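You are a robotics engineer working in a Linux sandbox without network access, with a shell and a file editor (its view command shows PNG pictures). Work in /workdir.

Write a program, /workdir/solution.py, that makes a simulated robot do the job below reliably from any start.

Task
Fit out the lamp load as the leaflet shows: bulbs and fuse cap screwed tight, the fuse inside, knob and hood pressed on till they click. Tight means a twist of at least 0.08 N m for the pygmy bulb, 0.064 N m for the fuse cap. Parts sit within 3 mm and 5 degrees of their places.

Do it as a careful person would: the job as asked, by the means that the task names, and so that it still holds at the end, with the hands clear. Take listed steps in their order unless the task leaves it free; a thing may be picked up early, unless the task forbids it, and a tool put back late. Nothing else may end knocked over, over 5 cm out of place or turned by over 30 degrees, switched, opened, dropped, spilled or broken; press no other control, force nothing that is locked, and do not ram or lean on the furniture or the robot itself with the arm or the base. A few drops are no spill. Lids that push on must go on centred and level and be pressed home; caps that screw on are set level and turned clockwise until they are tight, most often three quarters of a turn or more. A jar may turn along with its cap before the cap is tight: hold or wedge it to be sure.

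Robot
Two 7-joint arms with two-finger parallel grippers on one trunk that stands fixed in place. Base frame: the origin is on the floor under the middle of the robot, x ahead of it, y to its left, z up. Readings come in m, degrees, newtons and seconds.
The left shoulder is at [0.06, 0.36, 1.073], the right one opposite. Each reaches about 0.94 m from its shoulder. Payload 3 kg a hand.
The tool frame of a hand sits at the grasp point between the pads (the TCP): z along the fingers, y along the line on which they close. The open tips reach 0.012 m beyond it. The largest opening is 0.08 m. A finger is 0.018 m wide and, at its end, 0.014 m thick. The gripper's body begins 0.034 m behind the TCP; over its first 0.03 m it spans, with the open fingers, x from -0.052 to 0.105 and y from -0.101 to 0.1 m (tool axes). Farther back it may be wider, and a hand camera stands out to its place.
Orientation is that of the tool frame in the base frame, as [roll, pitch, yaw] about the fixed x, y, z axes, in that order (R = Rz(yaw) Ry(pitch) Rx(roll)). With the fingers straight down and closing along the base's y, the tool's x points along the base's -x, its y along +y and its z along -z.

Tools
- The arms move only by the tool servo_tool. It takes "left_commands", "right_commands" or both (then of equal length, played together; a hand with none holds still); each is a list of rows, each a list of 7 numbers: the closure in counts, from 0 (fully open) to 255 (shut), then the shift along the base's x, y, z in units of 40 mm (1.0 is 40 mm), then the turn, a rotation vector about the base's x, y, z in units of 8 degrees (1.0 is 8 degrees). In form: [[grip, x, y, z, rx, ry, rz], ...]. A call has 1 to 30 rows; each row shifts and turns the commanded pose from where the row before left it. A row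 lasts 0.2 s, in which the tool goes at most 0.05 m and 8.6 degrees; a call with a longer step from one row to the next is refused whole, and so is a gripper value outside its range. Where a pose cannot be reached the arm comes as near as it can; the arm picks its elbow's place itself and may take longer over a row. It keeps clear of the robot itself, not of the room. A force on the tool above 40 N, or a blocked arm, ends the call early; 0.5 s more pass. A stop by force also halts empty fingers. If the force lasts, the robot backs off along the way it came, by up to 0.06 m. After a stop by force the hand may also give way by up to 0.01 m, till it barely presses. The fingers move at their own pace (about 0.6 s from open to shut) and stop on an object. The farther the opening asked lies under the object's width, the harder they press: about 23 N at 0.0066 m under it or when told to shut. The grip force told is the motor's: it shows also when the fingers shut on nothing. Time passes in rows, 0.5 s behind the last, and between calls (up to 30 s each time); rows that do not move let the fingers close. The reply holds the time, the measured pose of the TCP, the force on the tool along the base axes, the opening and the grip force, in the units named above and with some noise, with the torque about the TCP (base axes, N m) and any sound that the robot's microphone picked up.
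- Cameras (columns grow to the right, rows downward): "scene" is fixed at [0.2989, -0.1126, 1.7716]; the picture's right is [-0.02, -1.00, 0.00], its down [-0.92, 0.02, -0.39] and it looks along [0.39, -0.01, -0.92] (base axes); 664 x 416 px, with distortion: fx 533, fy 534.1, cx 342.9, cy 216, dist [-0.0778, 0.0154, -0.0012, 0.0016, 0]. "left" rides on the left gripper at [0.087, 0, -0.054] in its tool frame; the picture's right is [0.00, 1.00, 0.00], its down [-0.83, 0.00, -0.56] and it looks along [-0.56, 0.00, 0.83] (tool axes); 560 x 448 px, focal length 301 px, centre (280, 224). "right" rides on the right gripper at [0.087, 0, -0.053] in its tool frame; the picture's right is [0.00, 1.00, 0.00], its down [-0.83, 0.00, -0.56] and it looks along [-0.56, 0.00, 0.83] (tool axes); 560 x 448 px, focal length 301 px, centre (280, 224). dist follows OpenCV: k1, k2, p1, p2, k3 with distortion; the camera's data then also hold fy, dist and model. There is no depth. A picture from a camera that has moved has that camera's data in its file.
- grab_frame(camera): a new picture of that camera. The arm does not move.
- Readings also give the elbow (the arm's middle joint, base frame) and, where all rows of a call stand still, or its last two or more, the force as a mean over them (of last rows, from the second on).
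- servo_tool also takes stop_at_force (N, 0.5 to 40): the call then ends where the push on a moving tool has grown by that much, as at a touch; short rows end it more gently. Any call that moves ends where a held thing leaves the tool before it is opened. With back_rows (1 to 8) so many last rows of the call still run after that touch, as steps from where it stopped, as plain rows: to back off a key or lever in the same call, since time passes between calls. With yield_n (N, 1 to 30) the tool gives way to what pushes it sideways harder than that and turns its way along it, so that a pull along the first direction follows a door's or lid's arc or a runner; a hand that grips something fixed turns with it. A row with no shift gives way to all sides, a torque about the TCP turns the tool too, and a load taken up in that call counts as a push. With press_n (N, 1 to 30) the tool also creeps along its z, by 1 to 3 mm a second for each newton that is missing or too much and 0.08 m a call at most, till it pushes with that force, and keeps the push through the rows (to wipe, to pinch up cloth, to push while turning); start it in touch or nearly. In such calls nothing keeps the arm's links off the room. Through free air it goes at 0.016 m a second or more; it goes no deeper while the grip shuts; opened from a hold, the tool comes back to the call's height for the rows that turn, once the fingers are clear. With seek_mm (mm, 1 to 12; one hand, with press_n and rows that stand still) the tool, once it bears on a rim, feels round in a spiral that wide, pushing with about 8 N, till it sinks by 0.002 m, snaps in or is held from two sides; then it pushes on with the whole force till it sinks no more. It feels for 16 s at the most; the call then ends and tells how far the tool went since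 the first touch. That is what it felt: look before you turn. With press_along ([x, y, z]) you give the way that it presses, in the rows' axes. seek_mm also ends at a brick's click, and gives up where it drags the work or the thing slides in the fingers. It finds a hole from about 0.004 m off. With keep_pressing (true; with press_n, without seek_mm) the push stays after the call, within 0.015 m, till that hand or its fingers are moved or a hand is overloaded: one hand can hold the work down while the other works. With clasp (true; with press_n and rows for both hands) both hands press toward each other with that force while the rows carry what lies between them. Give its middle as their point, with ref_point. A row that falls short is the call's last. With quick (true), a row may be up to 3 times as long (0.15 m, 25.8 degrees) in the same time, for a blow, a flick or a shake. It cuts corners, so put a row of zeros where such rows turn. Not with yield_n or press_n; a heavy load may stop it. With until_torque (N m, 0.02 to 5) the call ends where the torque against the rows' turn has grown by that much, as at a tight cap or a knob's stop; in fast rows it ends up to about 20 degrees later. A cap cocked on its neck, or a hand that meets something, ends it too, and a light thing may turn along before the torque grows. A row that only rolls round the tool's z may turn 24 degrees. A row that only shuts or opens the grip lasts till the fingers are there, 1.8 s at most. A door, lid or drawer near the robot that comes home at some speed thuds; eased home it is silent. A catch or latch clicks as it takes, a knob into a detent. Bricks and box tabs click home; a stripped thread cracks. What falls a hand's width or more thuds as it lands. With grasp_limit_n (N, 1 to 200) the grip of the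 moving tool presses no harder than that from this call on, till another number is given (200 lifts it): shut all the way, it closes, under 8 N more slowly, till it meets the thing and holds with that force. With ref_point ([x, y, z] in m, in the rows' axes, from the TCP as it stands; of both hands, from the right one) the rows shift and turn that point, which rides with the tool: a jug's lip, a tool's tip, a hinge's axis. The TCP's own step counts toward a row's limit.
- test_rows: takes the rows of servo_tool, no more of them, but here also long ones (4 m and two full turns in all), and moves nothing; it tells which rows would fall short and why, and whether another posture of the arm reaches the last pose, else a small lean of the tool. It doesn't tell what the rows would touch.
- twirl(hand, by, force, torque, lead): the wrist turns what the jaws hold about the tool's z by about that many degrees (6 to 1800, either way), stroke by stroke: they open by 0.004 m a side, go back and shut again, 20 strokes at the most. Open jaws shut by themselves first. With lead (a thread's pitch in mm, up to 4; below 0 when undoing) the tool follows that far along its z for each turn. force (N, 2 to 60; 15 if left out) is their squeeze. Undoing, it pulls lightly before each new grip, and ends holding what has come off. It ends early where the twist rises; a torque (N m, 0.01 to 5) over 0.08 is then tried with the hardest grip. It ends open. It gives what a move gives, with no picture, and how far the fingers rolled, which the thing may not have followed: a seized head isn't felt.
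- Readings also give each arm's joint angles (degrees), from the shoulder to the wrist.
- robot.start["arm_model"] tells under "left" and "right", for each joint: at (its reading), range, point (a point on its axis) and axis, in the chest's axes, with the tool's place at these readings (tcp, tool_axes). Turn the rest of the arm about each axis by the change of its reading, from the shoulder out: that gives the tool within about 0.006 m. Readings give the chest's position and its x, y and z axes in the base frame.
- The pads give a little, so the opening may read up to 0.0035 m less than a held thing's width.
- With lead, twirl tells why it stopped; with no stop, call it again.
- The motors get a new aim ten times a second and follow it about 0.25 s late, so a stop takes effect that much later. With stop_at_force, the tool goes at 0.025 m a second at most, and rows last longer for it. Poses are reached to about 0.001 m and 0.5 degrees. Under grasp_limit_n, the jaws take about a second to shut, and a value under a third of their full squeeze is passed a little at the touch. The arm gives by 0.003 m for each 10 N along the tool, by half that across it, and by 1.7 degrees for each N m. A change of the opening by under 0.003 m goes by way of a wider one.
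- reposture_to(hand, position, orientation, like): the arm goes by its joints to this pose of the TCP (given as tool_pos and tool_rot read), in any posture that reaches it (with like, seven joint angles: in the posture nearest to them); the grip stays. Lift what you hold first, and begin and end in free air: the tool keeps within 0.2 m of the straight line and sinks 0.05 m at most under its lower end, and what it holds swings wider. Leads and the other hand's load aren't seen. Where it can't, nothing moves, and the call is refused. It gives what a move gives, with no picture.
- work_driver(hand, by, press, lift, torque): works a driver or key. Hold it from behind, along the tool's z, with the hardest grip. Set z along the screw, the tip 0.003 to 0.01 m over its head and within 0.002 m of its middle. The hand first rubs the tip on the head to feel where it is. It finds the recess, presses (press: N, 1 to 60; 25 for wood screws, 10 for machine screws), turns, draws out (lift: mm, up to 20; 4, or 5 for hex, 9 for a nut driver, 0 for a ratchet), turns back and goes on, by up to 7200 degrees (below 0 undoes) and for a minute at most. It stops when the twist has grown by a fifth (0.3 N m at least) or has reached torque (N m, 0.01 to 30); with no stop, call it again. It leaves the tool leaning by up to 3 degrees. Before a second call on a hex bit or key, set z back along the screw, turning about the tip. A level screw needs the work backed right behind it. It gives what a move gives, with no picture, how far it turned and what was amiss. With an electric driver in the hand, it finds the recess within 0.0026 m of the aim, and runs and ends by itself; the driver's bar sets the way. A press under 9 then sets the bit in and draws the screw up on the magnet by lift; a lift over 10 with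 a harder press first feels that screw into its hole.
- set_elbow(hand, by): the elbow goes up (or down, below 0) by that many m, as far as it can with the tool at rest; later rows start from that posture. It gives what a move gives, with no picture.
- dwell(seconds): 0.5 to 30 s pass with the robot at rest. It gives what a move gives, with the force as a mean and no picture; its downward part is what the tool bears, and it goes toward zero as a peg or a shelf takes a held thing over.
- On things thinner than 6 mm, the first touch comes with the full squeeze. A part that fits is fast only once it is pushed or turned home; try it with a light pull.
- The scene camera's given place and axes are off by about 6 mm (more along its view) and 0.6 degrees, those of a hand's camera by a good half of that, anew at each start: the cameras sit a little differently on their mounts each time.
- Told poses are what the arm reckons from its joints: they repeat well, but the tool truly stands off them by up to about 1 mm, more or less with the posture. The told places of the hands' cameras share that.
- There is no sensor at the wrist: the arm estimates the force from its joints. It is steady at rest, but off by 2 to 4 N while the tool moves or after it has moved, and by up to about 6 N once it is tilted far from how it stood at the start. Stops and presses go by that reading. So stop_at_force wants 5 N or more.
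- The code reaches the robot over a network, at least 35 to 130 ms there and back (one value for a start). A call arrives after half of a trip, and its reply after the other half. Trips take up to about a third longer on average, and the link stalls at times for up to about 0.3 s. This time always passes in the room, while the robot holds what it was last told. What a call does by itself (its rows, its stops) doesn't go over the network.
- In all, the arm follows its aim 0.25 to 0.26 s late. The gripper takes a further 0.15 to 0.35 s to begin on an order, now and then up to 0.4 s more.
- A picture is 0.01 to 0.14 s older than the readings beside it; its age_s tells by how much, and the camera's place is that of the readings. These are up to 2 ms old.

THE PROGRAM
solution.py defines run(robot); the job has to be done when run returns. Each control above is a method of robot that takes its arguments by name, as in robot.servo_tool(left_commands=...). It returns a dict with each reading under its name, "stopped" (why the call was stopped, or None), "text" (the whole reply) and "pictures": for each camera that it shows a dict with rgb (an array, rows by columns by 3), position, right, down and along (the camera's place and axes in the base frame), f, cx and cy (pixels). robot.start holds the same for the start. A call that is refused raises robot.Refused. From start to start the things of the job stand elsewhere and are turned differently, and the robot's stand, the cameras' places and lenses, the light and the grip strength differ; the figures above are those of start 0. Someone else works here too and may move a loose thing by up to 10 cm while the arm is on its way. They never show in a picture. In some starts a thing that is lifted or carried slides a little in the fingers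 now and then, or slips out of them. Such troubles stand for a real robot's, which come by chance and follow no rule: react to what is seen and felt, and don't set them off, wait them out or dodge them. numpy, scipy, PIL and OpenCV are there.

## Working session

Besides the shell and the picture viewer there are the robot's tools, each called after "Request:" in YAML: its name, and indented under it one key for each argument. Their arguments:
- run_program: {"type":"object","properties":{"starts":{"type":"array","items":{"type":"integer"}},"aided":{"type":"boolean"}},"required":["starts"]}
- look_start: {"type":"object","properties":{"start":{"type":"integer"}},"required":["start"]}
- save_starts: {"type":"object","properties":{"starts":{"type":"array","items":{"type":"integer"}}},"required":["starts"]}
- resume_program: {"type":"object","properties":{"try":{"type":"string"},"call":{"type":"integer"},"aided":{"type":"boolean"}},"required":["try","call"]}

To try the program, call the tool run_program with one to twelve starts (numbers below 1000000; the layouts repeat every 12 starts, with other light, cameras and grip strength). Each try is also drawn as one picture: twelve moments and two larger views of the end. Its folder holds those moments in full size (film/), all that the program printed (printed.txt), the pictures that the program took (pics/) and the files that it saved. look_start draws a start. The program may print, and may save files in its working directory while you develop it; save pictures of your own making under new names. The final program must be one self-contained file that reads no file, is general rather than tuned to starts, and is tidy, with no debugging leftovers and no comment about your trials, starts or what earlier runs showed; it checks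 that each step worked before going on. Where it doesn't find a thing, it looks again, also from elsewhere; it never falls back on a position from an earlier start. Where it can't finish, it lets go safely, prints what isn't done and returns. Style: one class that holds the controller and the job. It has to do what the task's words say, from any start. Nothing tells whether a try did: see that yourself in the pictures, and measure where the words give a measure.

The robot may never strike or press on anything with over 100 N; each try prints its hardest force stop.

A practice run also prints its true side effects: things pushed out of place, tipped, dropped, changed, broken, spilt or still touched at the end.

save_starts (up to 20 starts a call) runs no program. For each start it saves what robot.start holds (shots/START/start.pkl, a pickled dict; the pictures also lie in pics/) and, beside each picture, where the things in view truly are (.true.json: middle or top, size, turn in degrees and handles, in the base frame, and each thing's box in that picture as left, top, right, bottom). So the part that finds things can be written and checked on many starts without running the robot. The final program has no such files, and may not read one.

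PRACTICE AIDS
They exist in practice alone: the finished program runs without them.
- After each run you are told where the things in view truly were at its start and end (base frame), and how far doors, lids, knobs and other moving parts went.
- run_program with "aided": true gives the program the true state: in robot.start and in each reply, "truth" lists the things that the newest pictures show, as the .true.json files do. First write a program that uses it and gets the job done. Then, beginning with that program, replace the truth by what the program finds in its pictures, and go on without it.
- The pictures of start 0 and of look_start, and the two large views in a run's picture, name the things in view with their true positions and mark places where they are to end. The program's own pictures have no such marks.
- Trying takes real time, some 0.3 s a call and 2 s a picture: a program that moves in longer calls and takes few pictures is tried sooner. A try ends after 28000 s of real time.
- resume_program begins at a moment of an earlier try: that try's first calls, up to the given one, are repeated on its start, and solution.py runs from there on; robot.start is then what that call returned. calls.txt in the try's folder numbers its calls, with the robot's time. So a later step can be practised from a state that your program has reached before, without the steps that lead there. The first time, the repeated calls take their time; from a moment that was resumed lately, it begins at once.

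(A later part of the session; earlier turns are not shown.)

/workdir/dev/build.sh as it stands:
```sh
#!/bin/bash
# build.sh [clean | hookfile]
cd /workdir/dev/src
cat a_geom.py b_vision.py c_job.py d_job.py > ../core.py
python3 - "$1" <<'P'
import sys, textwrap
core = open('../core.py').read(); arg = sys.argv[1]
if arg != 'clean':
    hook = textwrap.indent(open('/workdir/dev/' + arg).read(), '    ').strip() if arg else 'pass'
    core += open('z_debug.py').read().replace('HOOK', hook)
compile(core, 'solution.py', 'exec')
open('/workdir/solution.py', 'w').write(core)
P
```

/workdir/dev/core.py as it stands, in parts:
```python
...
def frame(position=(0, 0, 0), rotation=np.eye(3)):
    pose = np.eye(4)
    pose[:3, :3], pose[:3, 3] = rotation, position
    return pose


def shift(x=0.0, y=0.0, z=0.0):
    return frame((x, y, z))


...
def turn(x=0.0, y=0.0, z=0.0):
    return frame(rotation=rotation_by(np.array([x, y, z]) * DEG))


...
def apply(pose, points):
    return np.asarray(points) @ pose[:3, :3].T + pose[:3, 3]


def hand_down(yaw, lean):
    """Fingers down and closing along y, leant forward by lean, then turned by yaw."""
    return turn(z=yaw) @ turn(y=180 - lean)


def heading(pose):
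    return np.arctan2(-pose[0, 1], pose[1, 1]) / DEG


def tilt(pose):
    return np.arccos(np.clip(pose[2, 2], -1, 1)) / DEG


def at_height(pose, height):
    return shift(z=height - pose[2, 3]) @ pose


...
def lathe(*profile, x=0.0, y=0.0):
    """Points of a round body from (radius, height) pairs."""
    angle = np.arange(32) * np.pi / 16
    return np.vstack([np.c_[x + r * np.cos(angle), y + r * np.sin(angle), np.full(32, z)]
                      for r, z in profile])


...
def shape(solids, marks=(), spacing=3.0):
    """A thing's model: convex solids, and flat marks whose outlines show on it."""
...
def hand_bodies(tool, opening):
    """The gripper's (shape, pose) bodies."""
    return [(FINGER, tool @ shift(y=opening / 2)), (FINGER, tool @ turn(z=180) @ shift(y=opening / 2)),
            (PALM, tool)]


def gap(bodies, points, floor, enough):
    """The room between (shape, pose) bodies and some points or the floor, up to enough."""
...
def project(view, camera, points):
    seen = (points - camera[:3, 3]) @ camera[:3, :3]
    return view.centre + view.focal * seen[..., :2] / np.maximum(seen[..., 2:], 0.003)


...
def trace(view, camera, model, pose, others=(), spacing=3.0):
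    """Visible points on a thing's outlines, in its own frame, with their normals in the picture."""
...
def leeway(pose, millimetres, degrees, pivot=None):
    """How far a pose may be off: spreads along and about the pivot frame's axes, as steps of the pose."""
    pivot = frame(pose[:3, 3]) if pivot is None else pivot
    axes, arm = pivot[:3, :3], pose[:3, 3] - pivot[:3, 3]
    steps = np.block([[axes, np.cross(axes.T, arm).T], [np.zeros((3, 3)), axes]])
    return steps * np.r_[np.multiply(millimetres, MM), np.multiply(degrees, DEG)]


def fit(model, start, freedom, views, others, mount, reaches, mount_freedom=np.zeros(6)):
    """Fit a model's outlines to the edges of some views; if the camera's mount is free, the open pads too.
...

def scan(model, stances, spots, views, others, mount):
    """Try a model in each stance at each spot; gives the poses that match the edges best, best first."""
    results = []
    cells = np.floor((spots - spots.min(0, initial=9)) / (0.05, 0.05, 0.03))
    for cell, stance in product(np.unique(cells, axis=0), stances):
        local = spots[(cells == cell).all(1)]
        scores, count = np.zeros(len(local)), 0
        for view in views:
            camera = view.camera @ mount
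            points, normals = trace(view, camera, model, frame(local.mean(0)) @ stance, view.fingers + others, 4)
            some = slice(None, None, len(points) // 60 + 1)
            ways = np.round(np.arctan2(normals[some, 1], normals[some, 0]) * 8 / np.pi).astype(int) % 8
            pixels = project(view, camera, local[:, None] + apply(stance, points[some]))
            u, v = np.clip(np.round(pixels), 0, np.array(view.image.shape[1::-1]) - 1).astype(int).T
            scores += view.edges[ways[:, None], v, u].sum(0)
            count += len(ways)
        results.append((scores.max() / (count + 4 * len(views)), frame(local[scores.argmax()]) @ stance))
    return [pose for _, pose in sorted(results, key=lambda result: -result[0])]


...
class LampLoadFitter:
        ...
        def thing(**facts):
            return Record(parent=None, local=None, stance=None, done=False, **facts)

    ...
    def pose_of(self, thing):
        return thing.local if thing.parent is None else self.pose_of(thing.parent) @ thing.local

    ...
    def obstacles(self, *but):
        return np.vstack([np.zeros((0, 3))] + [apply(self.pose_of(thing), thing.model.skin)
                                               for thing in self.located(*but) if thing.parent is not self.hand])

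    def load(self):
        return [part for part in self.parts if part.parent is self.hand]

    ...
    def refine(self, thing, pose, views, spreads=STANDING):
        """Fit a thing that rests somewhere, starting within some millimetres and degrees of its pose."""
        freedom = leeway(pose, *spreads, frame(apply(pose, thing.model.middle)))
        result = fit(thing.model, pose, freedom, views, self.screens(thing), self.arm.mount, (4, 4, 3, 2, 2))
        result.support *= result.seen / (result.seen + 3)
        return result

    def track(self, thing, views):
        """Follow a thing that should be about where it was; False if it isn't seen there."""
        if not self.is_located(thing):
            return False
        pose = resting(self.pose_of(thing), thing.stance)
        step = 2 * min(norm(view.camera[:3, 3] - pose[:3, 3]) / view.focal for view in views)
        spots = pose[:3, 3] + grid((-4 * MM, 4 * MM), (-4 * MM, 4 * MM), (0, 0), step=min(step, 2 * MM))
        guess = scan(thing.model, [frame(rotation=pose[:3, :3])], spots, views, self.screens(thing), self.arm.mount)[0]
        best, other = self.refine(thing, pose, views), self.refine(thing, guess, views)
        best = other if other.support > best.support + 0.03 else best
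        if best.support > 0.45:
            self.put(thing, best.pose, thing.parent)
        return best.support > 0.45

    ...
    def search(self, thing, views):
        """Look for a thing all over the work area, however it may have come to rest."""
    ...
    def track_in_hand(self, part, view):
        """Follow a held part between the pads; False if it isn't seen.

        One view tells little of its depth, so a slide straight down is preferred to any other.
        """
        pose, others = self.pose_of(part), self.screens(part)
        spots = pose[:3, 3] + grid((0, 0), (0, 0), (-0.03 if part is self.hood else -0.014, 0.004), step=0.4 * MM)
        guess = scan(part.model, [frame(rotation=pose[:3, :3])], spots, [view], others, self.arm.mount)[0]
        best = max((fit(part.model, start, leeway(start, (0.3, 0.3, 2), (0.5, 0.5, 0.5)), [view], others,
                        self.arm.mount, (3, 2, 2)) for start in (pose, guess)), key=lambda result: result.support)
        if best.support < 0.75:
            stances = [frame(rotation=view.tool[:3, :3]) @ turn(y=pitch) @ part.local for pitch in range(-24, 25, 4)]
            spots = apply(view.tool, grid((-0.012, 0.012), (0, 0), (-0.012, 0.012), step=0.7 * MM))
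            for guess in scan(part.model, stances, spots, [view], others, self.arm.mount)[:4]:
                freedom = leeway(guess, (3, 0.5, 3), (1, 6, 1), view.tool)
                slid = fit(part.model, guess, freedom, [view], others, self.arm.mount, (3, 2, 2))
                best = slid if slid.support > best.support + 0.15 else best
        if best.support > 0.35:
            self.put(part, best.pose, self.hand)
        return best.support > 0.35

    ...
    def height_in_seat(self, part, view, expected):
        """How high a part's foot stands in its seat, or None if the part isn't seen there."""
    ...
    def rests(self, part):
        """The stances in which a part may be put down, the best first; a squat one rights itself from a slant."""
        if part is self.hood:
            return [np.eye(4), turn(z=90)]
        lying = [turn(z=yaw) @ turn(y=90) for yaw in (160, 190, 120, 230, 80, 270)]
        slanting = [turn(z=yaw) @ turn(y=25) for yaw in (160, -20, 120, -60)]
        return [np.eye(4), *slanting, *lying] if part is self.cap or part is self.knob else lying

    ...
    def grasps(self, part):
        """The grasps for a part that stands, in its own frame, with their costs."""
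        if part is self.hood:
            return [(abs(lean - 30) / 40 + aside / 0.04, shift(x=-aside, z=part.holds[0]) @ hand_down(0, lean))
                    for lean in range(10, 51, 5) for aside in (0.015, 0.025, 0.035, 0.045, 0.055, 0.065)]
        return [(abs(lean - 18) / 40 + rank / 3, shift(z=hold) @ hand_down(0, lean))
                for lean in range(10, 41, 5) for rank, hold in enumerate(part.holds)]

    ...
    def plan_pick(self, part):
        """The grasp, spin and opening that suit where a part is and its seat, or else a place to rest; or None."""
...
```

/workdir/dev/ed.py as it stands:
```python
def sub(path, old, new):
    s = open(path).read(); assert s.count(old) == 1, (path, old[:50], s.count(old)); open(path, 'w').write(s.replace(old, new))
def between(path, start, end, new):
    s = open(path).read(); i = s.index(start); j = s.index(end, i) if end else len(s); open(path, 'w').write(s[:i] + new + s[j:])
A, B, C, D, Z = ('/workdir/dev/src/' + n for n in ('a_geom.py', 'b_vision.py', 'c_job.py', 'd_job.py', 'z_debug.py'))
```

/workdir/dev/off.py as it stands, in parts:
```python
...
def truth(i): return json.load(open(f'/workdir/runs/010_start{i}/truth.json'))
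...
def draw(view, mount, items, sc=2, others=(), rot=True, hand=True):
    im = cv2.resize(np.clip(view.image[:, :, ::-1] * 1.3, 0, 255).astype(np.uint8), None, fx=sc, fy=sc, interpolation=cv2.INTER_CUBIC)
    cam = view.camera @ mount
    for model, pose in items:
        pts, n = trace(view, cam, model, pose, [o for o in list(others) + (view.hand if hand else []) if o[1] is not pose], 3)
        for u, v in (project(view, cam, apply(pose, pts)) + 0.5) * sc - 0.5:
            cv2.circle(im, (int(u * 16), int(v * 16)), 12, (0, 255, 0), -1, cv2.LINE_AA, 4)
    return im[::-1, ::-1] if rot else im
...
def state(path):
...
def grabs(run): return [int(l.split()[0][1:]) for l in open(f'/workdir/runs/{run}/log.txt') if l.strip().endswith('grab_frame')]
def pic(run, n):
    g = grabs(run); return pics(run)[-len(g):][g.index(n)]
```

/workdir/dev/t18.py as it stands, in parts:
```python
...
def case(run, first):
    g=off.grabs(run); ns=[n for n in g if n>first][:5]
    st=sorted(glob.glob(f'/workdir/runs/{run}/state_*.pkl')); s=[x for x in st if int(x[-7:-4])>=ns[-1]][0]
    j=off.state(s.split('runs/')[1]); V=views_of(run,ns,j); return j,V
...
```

```bash
cd /workdir/dev; cat > t19.py <<'P'
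from off import *
import core, re
def zoom(view, mount, items, centre, half=60, sc=6):
    im = draw(view, mount, items, sc=sc, rot=False)
    u, v = (project(view, view.camera @ mount, centre) * sc).astype(int)
    im = np.pad(im, ((400,400),(400,400),(0,0)))
    return im[v+400-half*sc:v+400+half*sc, u+400-half*sc:u+400+half*sc][::-1, ::-1]
ims=[]
for run, st, n in (('045_start63', 242, 246), ('045_start63', 242, 251)):
    j = state(f'{run}/state_{st}.pkl'); v = load(pic(run, n), 0.0232)
    j.reply = dict(j.reply); j.hand.local = v.tool
    for _ in range(3): j.track_in_hand(j.cap, v); j.track(j.case, [v])
    ims.append(zoom(v, j.arm.mount, [(core.CAP, j.pose_of(j.cap)), (core.CASE, j.case.local)], j.pose_of(j.cap)[:3,3]+(0,0,0.0), 68, 6))
cv2.imwrite('/tmp/o.png', np.hstack(ims))
P
python3 t19.py
```

```text
(no output)
```

View /tmp/o.png

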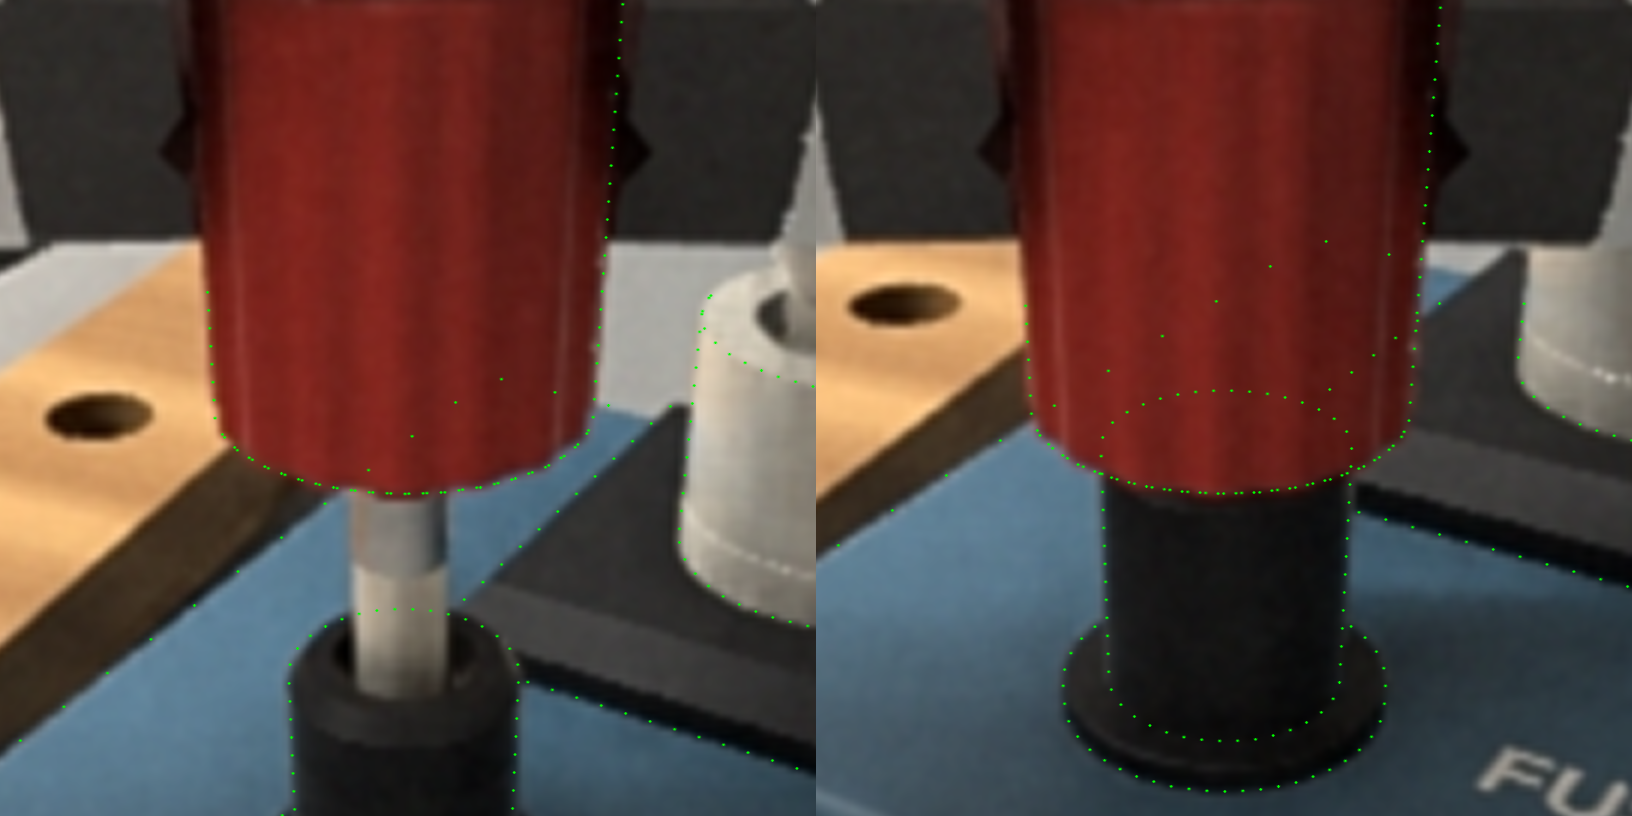

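```bash
cd /workdir/dev; python3 - <<'P'
import json
for l in open('/workdir/runs/045_start63/truth.jsonl'):
    n,t=json.loads(l)
    if n==246:
        for x in t:
            if x['name'] in ('fuse cap','lamp load case','slim fuse','pygmy bulb'): print(x)
P
cat > t20.py <<'P'
# replays the cap's pick and line-up on recorded pictures with other cap models
from off import *
import core, re, multiprocessing as mp
runs = [r.split('/')[-1] for a in ('045','037') for r in sorted(glob.glob('/workdir/runs/'+a+'*'))]
def steps(run):
    out=[]; on=None; w=0.08
    for l in open(f'/workdir/runs/{run}/log.txt'):
        if l.startswith('>>'):
            on = l.split('#')[0][3:].strip(); 
            if on=='pick fuse cap': out=[('state', int(l.split('#')[1].split()[0]))]
            elif on=='set_in fuse cap':
                if any(o[0]=='grip' for o in out): break
                out.append(('grip', int(l.split('#')[1].split()[0])))
            elif on=='screw fuse cap': break
        elif on in ('pick fuse cap','set_in fuse cap'):
            m=re.search(r' w([\d.]+) ',l)
            if m: w=float(m.group(1))/1000
            if l.strip().endswith('grab_frame'): out.append((on.split()[0], int(l.split()[0][1:]), w))
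    return out
def one(run):
    st=steps(run); T=dict(json.loads(l) for l in open(f'/workdir/runs/{run}/truth.jsonl'))
    views={s[1]: load(pic(run,s[1]), s[2]) for s in st if len(s)==3}
    res=[]
    for R,H in PARAMS:
        j=state(f'{run}/state_{st[0][1]:03d}.pkl')
        j.cap.model=core.shape([lathe((R,0),(R,H))],[lathe((R,H)),lathe((R,0)),lathe((8.3,0))])
        def err(thing,name,n):
            c=[t for t in T[n] if t['name']==name][0]
            return (apply(j.pose_of(thing),thing.model.middle)-c['centre'])*1e3
        first=None; e_pick=None; seq=[]
        for s in st[1:]:
            if s[0]=='pick':
                v=views[s[1]]; j.hand.local=v.tool; j.track(j.cap,[v])
                if first is None: first=v
                else:
                    j.track(j.cap,[first,v]); hd=turn(z=heading(v.tool))[:3,:3]; e_pick=err(j.cap,'fuse cap',s[1])@hd
            elif s[0]=='grip':
                k=state(f'{run}/state_{s[1]:03d}.pkl'); j.hand.local=k.hand.local
                p=at_height(k.pose_of(k.cap),0)
                pose=frame(j.pose_of(j.cap)[:3,3], k.pose_of(k.cap)[:3,:3])
                held=inv(j.hand.local)@pose; j.cap.parent, j.cap.local=j.hand, shift(y=-held[1,3])@held
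            else:
                v=views[s[1]]; j.hand.local=v.tool
                j.track_in_hand(j.cap,v); j.track(j.case,[v]); hd=turn(z=heading(v.tool))[:3,:3]
                seq.append(np.r_[err(j.cap,'fuse cap',s[1])@hd, err(j.case,'lamp load case',s[1])@hd])
        res.append(np.r_[e_pick, seq[0], seq[-1]])
    return res
PARAMS=[(11.6,26.7),(11.75,26.7),(11.9,26.7),(11.75,27.0),(11.6,27.0),(11.6,26.4)]
if __name__=='__main__':
    np.set_printoptions(precision=2,suppress=True,linewidth=200)
    r=np.array(mp.Pool(4).map(one,runs))
    print('cols: pick err | first cap, case | last cap, case (along, across, up)')
    for k,p in enumerate(PARAMS): print(p, r[:,k].mean(0), 'rel last', (r[:,k,9:12]-r[:,k,12:15]).mean(0), (r[:,k,9:12]-r[:,k,12:15]).std(0))
P
nproc; OMP_NUM_THREADS=1 timeout 550 python3 t20.py
```

```text
{'name': 'slim fuse', 'centre': [0.768, 0.12, 0.795], 'size': [0.006, 0.006, 0.032], 'yaw': -108.0, 'tilt': 0, 'foot_top_z': [0.779, 0.811]}
{'name': 'pygmy bulb', 'centre': [0.815, 0.016, 0.816], 'size': [0.026, 0.025, 0.054], 'yaw': 124.0, 'tilt': 0, 'foot_top_z': [0.789, 0.843]}
{'name': 'pygmy bulb', 'centre': [0.818, 0.103, 0.816], 'size': [0.026, 0.025, 0.054], 'yaw': 132.0, 'tilt': 0, 'foot_top_z': [0.789, 0.843]}
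{'name': 'pygmy bulb', 'centre': [0.817, 0.059, 0.816], 'size': [0.026, 0.025, 0.054], 'yaw': 85.0, 'tilt': 0, 'foot_top_z': [0.789, 0.843]}
{'name': 'fuse cap', 'centre': [0.769, 0.12, 0.828], 'size': [0.024, 0.024, 0.027], 'yaw': -52.0, 'tilt': 0, 'foot_top_z': [0.815, 0.842]}
{'name': 'lamp load case', 'centre': [0.795, 0.06, 0.772], 'size': [0.19, 0.105, 0.065], 'yaw': -92.0, 'tilt': 0, 'foot_top_z': [0.74, 0.805]}
2
cols: pick err | first cap, case | last cap, case (along, across, up)
(11.6, 26.7) [-0.27 -0.01  0.14 -0.51 -0.08 -0.27  0.56  0.12  1.02 -0.82  0.05 -0.2   0.59  0.16  1.08] rel last [-1.41 -0.11 -1.28] [0.44 0.35 0.28]
(11.75, 26.7) [ 0.01 -0.    0.05 -0.19 -0.04 -0.33  0.56  0.12  1.02 -0.48  0.04 -0.26  0.59  0.16  1.08] rel last [-1.06 -0.12 -1.34] [0.44 0.32 0.28]
(11.9, 26.7) [ 0.35 -0.02 -0.05  0.16 -0.03 -0.39  0.56  0.12  1.02 -0.11  0.03 -0.33  0.59  0.16  1.08] rel last [-0.69 -0.13 -1.41] [0.45 0.31 0.29]
(11.75, 27.0) [ 0.33 -0.01 -0.08  0.31 -0.07 -0.51  0.56  0.12  1.02  0.23  0.03 -0.5   0.59  0.16  1.08] rel last [-0.36 -0.14 -1.59] [0.44 0.32 0.28]
(11.6, 27.0) [ 0.04 -0.01 -0.01 -0.01 -0.11 -0.46  0.56  0.13  1.02 -0.09  0.02 -0.45  0.59  0.16  1.08] rel last [-0.67 -0.14 -1.53] [0.45 0.37 0.28]
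(11.6, 26.4) [-0.51 -0.    0.29 -0.96 -0.06 -0.1   0.56  0.12  1.02 -1.5   0.06  0.04  0.59  0.16  1.08] rel last [-2.09 -0.11 -1.05] [0.43 0.34 0.28]
```

```bash
cd /workdir/dev; cat > t21.py <<'P'
from off import *
import core
j=state('045_start63/state_382.pkl'); v=load(pic('045_start63',grabs('045_start63')[-1]),0.053)
for lean in range(10,51,5):
    row=[]
    for aside in (0.015, 0.025, 0.035, 0.045, 0.055, 0.065):
        g=shift(x=-aside,z=0.07)@hand_down(0,lean); cam=g@j.arm.eye
        p,n=trace(v,cam,core.HOOD,np.eye(4),hand_bodies(g,0.053)[:2])
        d=((project(v,cam,p+(0,0,1e-3))-project(v,cam,p))*n).sum(1)
        row.append('%3d/%3d'%((abs(d)>0.3).sum(),len(d)))
    print(lean,*row)
P
python3 t21.py; for r in ../runs/045_start*; do echo -n "$(basename $r) "; awk '/>> pick hood/{on=1} on && /track_in_hand/' $r/log.txt | sed -E 's/.*-> (True|False) ([0-9.\/]+) ([0-9.\/]+).*inhand (\([^)]*\)) h[-0-9.]+ (t[0-9.]+).*err\(([^)]*)\).*/\2 \3 \4 \5 e(\6)/' | sed -n '1p;$p' | tr '\n' '|'; echo; done
```

```text
10 101/177  92/174  82/170  77/168  70/165  63/162
15 111/200 106/200 102/200  98/200  75/179  71/178
20 100/200  96/200  93/200  90/200  88/200  86/200
25  93/200  90/200  88/200  85/200  85/200  83/200
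30  88/200  86/200  85/200  84/200  82/200  82/200
35  30/133  32/143  82/200  81/200  81/200  80/200
40   0/ 94  33/138  33/147  80/200  80/200  80/200
45   0/ 85  34/134  35/145  36/154  79/200  80/200
50   0/ 80  37/131  37/142  38/152  80/200  79/200
045_start61 1.00/200 0.84/200 (21.7 -0.2 67.6) t149.9 e(1.6 0.1 -1.4)|1.00/200 1.00/200 (22.1 -0.4 67.7) t149.8 e(1.5 -1.1 -1.1)|
045_start62 1.00/132 1.00/132 (21.2 0.2 68.9) t150.3 e(0.7 -0.8 -0.0)|1.00/132 1.00/132 (21.6 0.2 69.0) t150.0 e(-1.0 -1.3 -0.3)|
045_start63 1.00/200 1.00/200 (21.6 0.2 67.9) t149.7 e(1.4 -0.2 -0.3)|0.99/200 0.99/200 (21.9 0.3 67.9) t149.6 e(-0.4 -0.9 -0.9)|
045_start64 1.00/140 1.00/140 (21.9 0.0 68.0) t149.6 e(1.2 -0.2 0.1)|1.00/140 1.00/140 (22.2 -0.1 68.1) t149.4 e(-0.0 -0.4 -0.7)|
045_start65 1.00/86 1.00/86 (33.5 -0.0 63.8) t139.9 e(1.3 0.5 -0.9)|1.00/85 1.00/84 (33.1 -0.1 63.1) t139.9 e(-0.7 -1.3 0.1)|
045_start66 1.00/131 1.00/131 (21.8 0.2 67.7) t149.9 e(1.5 -0.2 -1.9)|1.00/131 1.00/131 (22.2 -0.0 67.7) t149.7 e(0.8 -1.3 -1.3)|
045_start67 1.00/132 1.00/132 (19.5 0.1 71.5) t144.9 e(0.6 0.2 -0.3)|1.00/132 1.00/132 (19.9 -0.1 71.5) t144.7 e(0.3 -1.4 -0.8)|
045_start68 1.00/88 1.00/83 (22.1 0.0 68.0) t150.0 e(0.9 0.0 -1.4)|1.00/83 1.00/80 (21.2 -0.0 65.7) t149.7 e(0.4 -0.8 1.0)|
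045_start69 1.00/140 1.00/140 (21.9 -0.0 67.7) t149.8 e(0.4 -0.0 -1.7)|1.00/140 1.00/140 (22.2 -0.2 67.9) t149.7 e(-0.5 -0.6 -1.9)|
045_start70 1.00/200 1.00/200 (-3.4 0.1 83.4) t149.8 e(-0.7 0.5 1.8)|0.99/200 0.99/200 (-3.4 0.2 83.3) t149.9 e(0.3 -0.1 1.0)|
045_start71 1.00/138 0.93/137 (31.6 0.2 67.0) t134.8 e(1.0 -0.1 -0.5)|1.00/138 1.00/138 (31.9 0.3 67.2) t134.7 e(0.4 -1.0 -1.4)|
045_start72 1.00/127 1.00/127 (21.8 0.0 67.8) t150.0 e(0.8 -0.3 -0.8)|1.00/98 1.00/112 (22.2 -0.1 67.8) t149.8 e(-0.0 -1.2 -1.2)|
```

```bash
cd /workdir/dev; cp -r src old/src_v4_final12; cp /workdir/solution.py old/solution_046.py; cat > t22.py <<'P'
# cap height in its seat, as read with two cap models
from off import *
import core, re
out=[]
for run in [r.split('/')[-1] for r in sorted(glob.glob('/workdir/runs/045*'))]:
    L=open(f'/workdir/runs/{run}/log.txt').read()
    blk=[b for b in L.split('\n>> ') if b.startswith('screw fuse cap')][0]
    n0=int(blk.split('#')[1].split()[0]); g=[int(m) for m in re.findall(r'#(\d+) grab_frame',blk)]
    row=[]
    for n in (g[0],g[-1]):
        v=load(pic(run,n),0.0305)
        for R,H in ((11.6,26.7),(11.75,27.0)):
            j=state(f'{run}/state_{n0:03d}.pkl'); j.hand.local=v.tool
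            j.cap.model=core.shape([lathe((R,0),(R,H))],[lathe((R,H)),lathe((R,0)),lathe((8.3,0))])
            row.append(j.height_in_seat(j.cap,v,0.048)*1e3)
    out.append(row); print(run,np.round(row,2))
print(np.mean(out,0))
P
OMP_NUM_THREADS=1 python3 t22.py; grep -n "CAP\b\|CAP_KIND" -A1 src/*.py | head -30
```

```text
045_start61 [48.33 48.   47.42 47.08]
045_start62 [48.51 48.19 47.59 47.25]
045_start63 [48.43 48.15 47.47 47.15]
045_start64 [48.39 48.06 47.58 47.45]
045_start65 [48.57 48.23 47.69 47.54]
045_start66 [48.47 48.15 47.42 47.09]
045_start67 [48.46 48.14 47.4  47.05]
045_start68 [48.44 48.11 47.43 47.1 ]
045_start69 [48.58 48.37 47.46 47.13]
045_start70 [48.44 48.11 47.39 47.07]
045_start71 [48.36 48.01 47.47 47.31]
045_start72 [48.43 48.09 47.56 47.48]
[48.4490011  48.13299237 47.48970779 47.22456024]
src/a_geom.py:173:CAP = shape([lathe((11.6, 0), (11.6, 26.7))], [lathe((11.6, 26.7)), lathe((11.6, 0)), lathe((8.3, 0))])
src/a_geom.py-174-KNOB = shape([lathe((12.1, 0), (12.1, 17.5))], [lathe((9.1, 18))])
--
src/c_job.py:20:CAP_KIND = kind('fuse cap', CAP, 'red', width=23.5, holds=(24, 21), squeeze=20,
src/c_job.py-21-                clear=71, mouth=55.9, rest=50.5, home=47.5, pitch=1.5, twist=0.064)
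--
src/c_job.py:78:        self.cap = thing(seat=HOLDER, **CAP_KIND)
src/c_job.py-79-        self.knob = thing(seat=SHAFT, **KNOB_KIND)
--
src/z_debug.py:42:        ms = {id(v): k for k, v in globals().items() if k in ('CASE', 'RACK', 'BULB', 'FUSE', 'CAP', 'KNOB', 'HOOD', 'LEAFLET')}
src/z_debug.py-43-        class P(_pickle.Pickler):
```

```bash
cd /workdir/dev; cat > t23.py <<'P'
# hood grasp plans for the recorded layouts and for random moves of the hood
from off import *
import core, sys
rng=np.random.default_rng(1); out=[]
for run in [r.split('/')[-1] for r in sorted(glob.glob('/workdir/runs/045*'))]:
    n=[int(l.split('#')[1].split()[0]) for l in open(f'/workdir/runs/{run}/log.txt') if l.startswith('>> pick hood')][0]
    j=state(f'{run}/state_{n:03d}.pkl'); p0=j.hood.local.copy(); row=[]
    for k in range(7):
        for _ in range(200):
            d=rng.normal(size=2); d*=rng.uniform(0.03,0.1)/norm(d)
            p=p0 if k==0 else shift(*d)@p0@turn(z=rng.uniform(-25,25))
            if k==0 or core.gap([(core.HOOD,p)],j.obstacles(j.hood),-np.inf,0.01)>0.004 and 0.66<p[0,3]<0.86: break
        j.hood.local=p; j.arm=j.arms['left']; pl=j.plan_pick(j.hood); s='L'
        if pl is None: j.arm=j.arms['right']; pl=j.plan_pick(j.hood); s='R'
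        row.append('none  ' if pl is None else '%s%2.0f/%2.0f'%(s,180-tilt(pl[0]),-pl[0][0,3]*1e3))
    print(run,*row,flush=True)
P
OMP_NUM_THREADS=1 timeout 280 python3 t23.py
python3 - <<'P'
from ed import *
sub(A, "CAP = shape([lathe((11.6, 0), (11.6, 26.7))], [lathe((11.6, 26.7)), lathe((11.6, 0)), lathe((8.3, 0))])",
       "CAP = shape([lathe((11.75, 0), (11.75, 27))], [lathe((11.75, 27)), lathe((11.75, 0)), lathe((8.3, 0))])")
sub(C, "rest=50.5, home=47.5", "rest=50.2, home=47.2")
sub(D, "for aside in (0.015, 0.025, 0.035, 0.045, 0.055, 0.065)]", "for aside in (0.025, 0.035, 0.045, 0.055, 0.065)]")
sub(D, '''        if part is self.hood:
            return [(abs(lean - 30)''', '''        if part is self.hood:  # off its middle, so that the camera sees its foot
            return [(abs(lean - 30)''')
sub(B, '''def scan(model,''', '''def unless_beaten(first, second, margin=0.03):
    """The first of two fits, unless the second matches better by a margin."""
    return second if second.support > first.support + margin else first


def scan(model,''')
sub(C, '''        best, other = self.refine(thing, pose, views), self.refine(thing, guess, views)
        best = other if other.support > best.support + 0.03 else best
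''', '''        best = unless_beaten(self.refine(thing, pose, views), self.refine(thing, guess, views))
''')
sub(C, '''        best = max((fit(part.model, start, leeway(start, (0.3, 0.3, 2), (0.5, 0.5, 0.5)), [view], others,
                        self.arm.mount, (3, 2, 2)) for start in (pose, guess)), key=lambda result: result.support)
''', '''        best = unless_beaten(*(fit(part.model, start, leeway(start, (0.3, 0.3, 2), (0.5, 0.5, 0.5)), [view], others,
                                   self.arm.mount, (3, 2, 2)) for start in (pose, guess)))
''')
sub(C, "                best = slid if slid.support > best.support + 0.15 else best\n", "                best = unless_beaten(best, slid, 0.15)\n")
P
./build.sh; echo; OMP_NUM_THREADS=1 timeout 280 python3 t23.py
```

```text
045_start61 L30/15 L30/15 L30/15 L45/55 L30/15 L30/15 L45/15
045_start62 L30/15 L30/15 L30/15 L40/65 L40/35 L30/15 L30/15
045_start63 L30/15 L30/15 L45/25 L30/15 R30/45 L30/15 L30/15
045_start64 L30/15 L30/15 L30/15 L30/15 L30/15 L30/15 L30/15
045_start65 L40/15 L30/15 L30/15 L40/55 R30/15 L30/15 R30/15
045_start66 L30/15 L30/15 L30/15 L40/35 L30/15 L30/15 L30/15
045_start67 L35/25 L40/45 L30/15 L30/15 L40/65 L35/15 L30/15
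045_start68 L30/15 L30/15 L35/15 L35/15 L45/35 L30/15 L30/15
045_start69 L30/15 L40/25 L30/15 L35/25 L30/15 L30/15 L30/15
045_start70 L30/55 L30/15 L50/65 L30/15 L40/65 L30/15 none  
045_start71 L45/25 L30/15 L30/15 L35/15 L35/15 L30/15 L35/15
045_start72 L30/15 L30/15 L35/35 L30/15 L45/15 L30/15 L30/15

045_start61 L30/25 L30/25 L30/25 L45/55 L30/25 L30/25 L40/25
045_start62 L30/25 L30/25 L30/25 L40/65 L40/35 L30/25 L30/25
045_start63 L30/25 L30/25 L45/25 L30/25 R30/45 L30/25 L30/25
045_start64 L30/25 L30/25 L30/25 L30/25 L30/25 L30/25 L30/25
045_start65 L35/25 L30/25 L30/25 L40/55 R30/25 L30/25 R30/25
045_start66 L30/25 L30/25 L30/25 L40/35 L30/25 L30/25 L30/25
045_start67 L35/25 L40/45 L30/25 L30/25 L40/65 L30/25 L30/25
045_start68 L30/25 L30/25 L30/25 L30/25 L45/35 L30/25 L30/25
045_start69 L30/25 L40/25 L30/25 L35/25 L30/25 L30/25 L30/25
045_start70 L30/55 L30/25 L50/65 L30/25 L40/65 L30/25 none  
045_start71 L45/25 L30/25 L30/25 L35/25 L30/25 L30/25 L35/25
045_start72 L30/25 L30/25 L35/35 L30/25 L40/25 L30/25 L30/25Traceback (most recent call last):
  File "<stdin>", line 19, in <module>
  File "/workdir/dev/ed.py", line 2, in sub
    s = open(path).read(); assert s.count(old) == 1, (path, old[:50], s.count(old)); open(path, 'w').write(s.replace(old, new))
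                                  ^^^^^^^^^^^^^^^^^
AssertionError: ('/workdir/dev/src/c_job.py', '        best = max((fit(part.model, start, leeway(', 0)
```

```bash
cd /workdir/dev; python3 - <<'P'
from ed import *
sub(D, '''        best = max((fit(part.model, start, leeway(start, (0.3, 0.3, 2), (0.5, 0.5, 0.5)), [view], others,
                        self.arm.mount, (3, 2, 2)) for start in (pose, guess)), key=lambda result: result.support)
''', '''        best = unless_beaten(*(fit(part.model, start, leeway(start, (0.3, 0.3, 2), (0.5, 0.5, 0.5)), [view], others,
                                   self.arm.mount, (3, 2, 2)) for start in (pose, guess)))
''')
sub(D, "                best = slid if slid.support > best.support + 0.15 else best\n", "                best = unless_beaten(best, slid, 0.15)\n")
P
./build.sh; diff <(cat old/src_v4_final12/[abcd]_*.py) core.py; awk 'length>120' core.py
```

```text
173c173
< CAP = shape([lathe((11.6, 0), (11.6, 26.7))], [lathe((11.6, 26.7)), lathe((11.6, 0)), lathe((8.3, 0))])
---
> CAP = shape([lathe((11.75, 0), (11.75, 27))], [lathe((11.75, 27)), lathe((11.75, 0)), lathe((8.3, 0))])
367a368,372
> def unless_beaten(first, second, margin=0.03):
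>     """The first of two fits, unless the second matches better by a margin."""
>     return second if second.support > first.support + margin else first
> 
> 
424c429
<                 clear=71, mouth=55.9, rest=50.5, home=47.5, pitch=1.5, twist=0.064)
---
>                 clear=71, mouth=55.9, rest=50.2, home=47.2, pitch=1.5, twist=0.064)
698,699c703
<         best, other = self.refine(thing, pose, views), self.refine(thing, guess, views)
<         best = other if other.support > best.support + 0.03 else best
---
>         best = unless_beaten(self.refine(thing, pose, views), self.refine(thing, guess, views))
821,822c825,826
<         best = max((fit(part.model, start, leeway(start, (0.3, 0.3, 2), (0.5, 0.5, 0.5)), [view], others,
<                         self.arm.mount, (3, 2, 2)) for start in (pose, guess)), key=lambda result: result.support)
---
>         best = unless_beaten(*(fit(part.model, start, leeway(start, (0.3, 0.3, 2), (0.5, 0.5, 0.5)), [view], others,
>                                    self.arm.mount, (3, 2, 2)) for start in (pose, guess)))
829c833
<                 best = slid if slid.support > best.support + 0.15 else best
---
>                 best = unless_beaten(best, slid, 0.15)
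947c951
<         if part is self.hood:
---
>         if part is self.hood:  # off its middle, so that the camera sees its foot
949c953
<                     for lean in range(10, 51, 5) for aside in (0.015, 0.025, 0.035, 0.045, 0.055, 0.065)]
---
>                     for lean in range(10, 51, 5) for aside in (0.025, 0.035, 0.045, 0.055, 0.065)]
```

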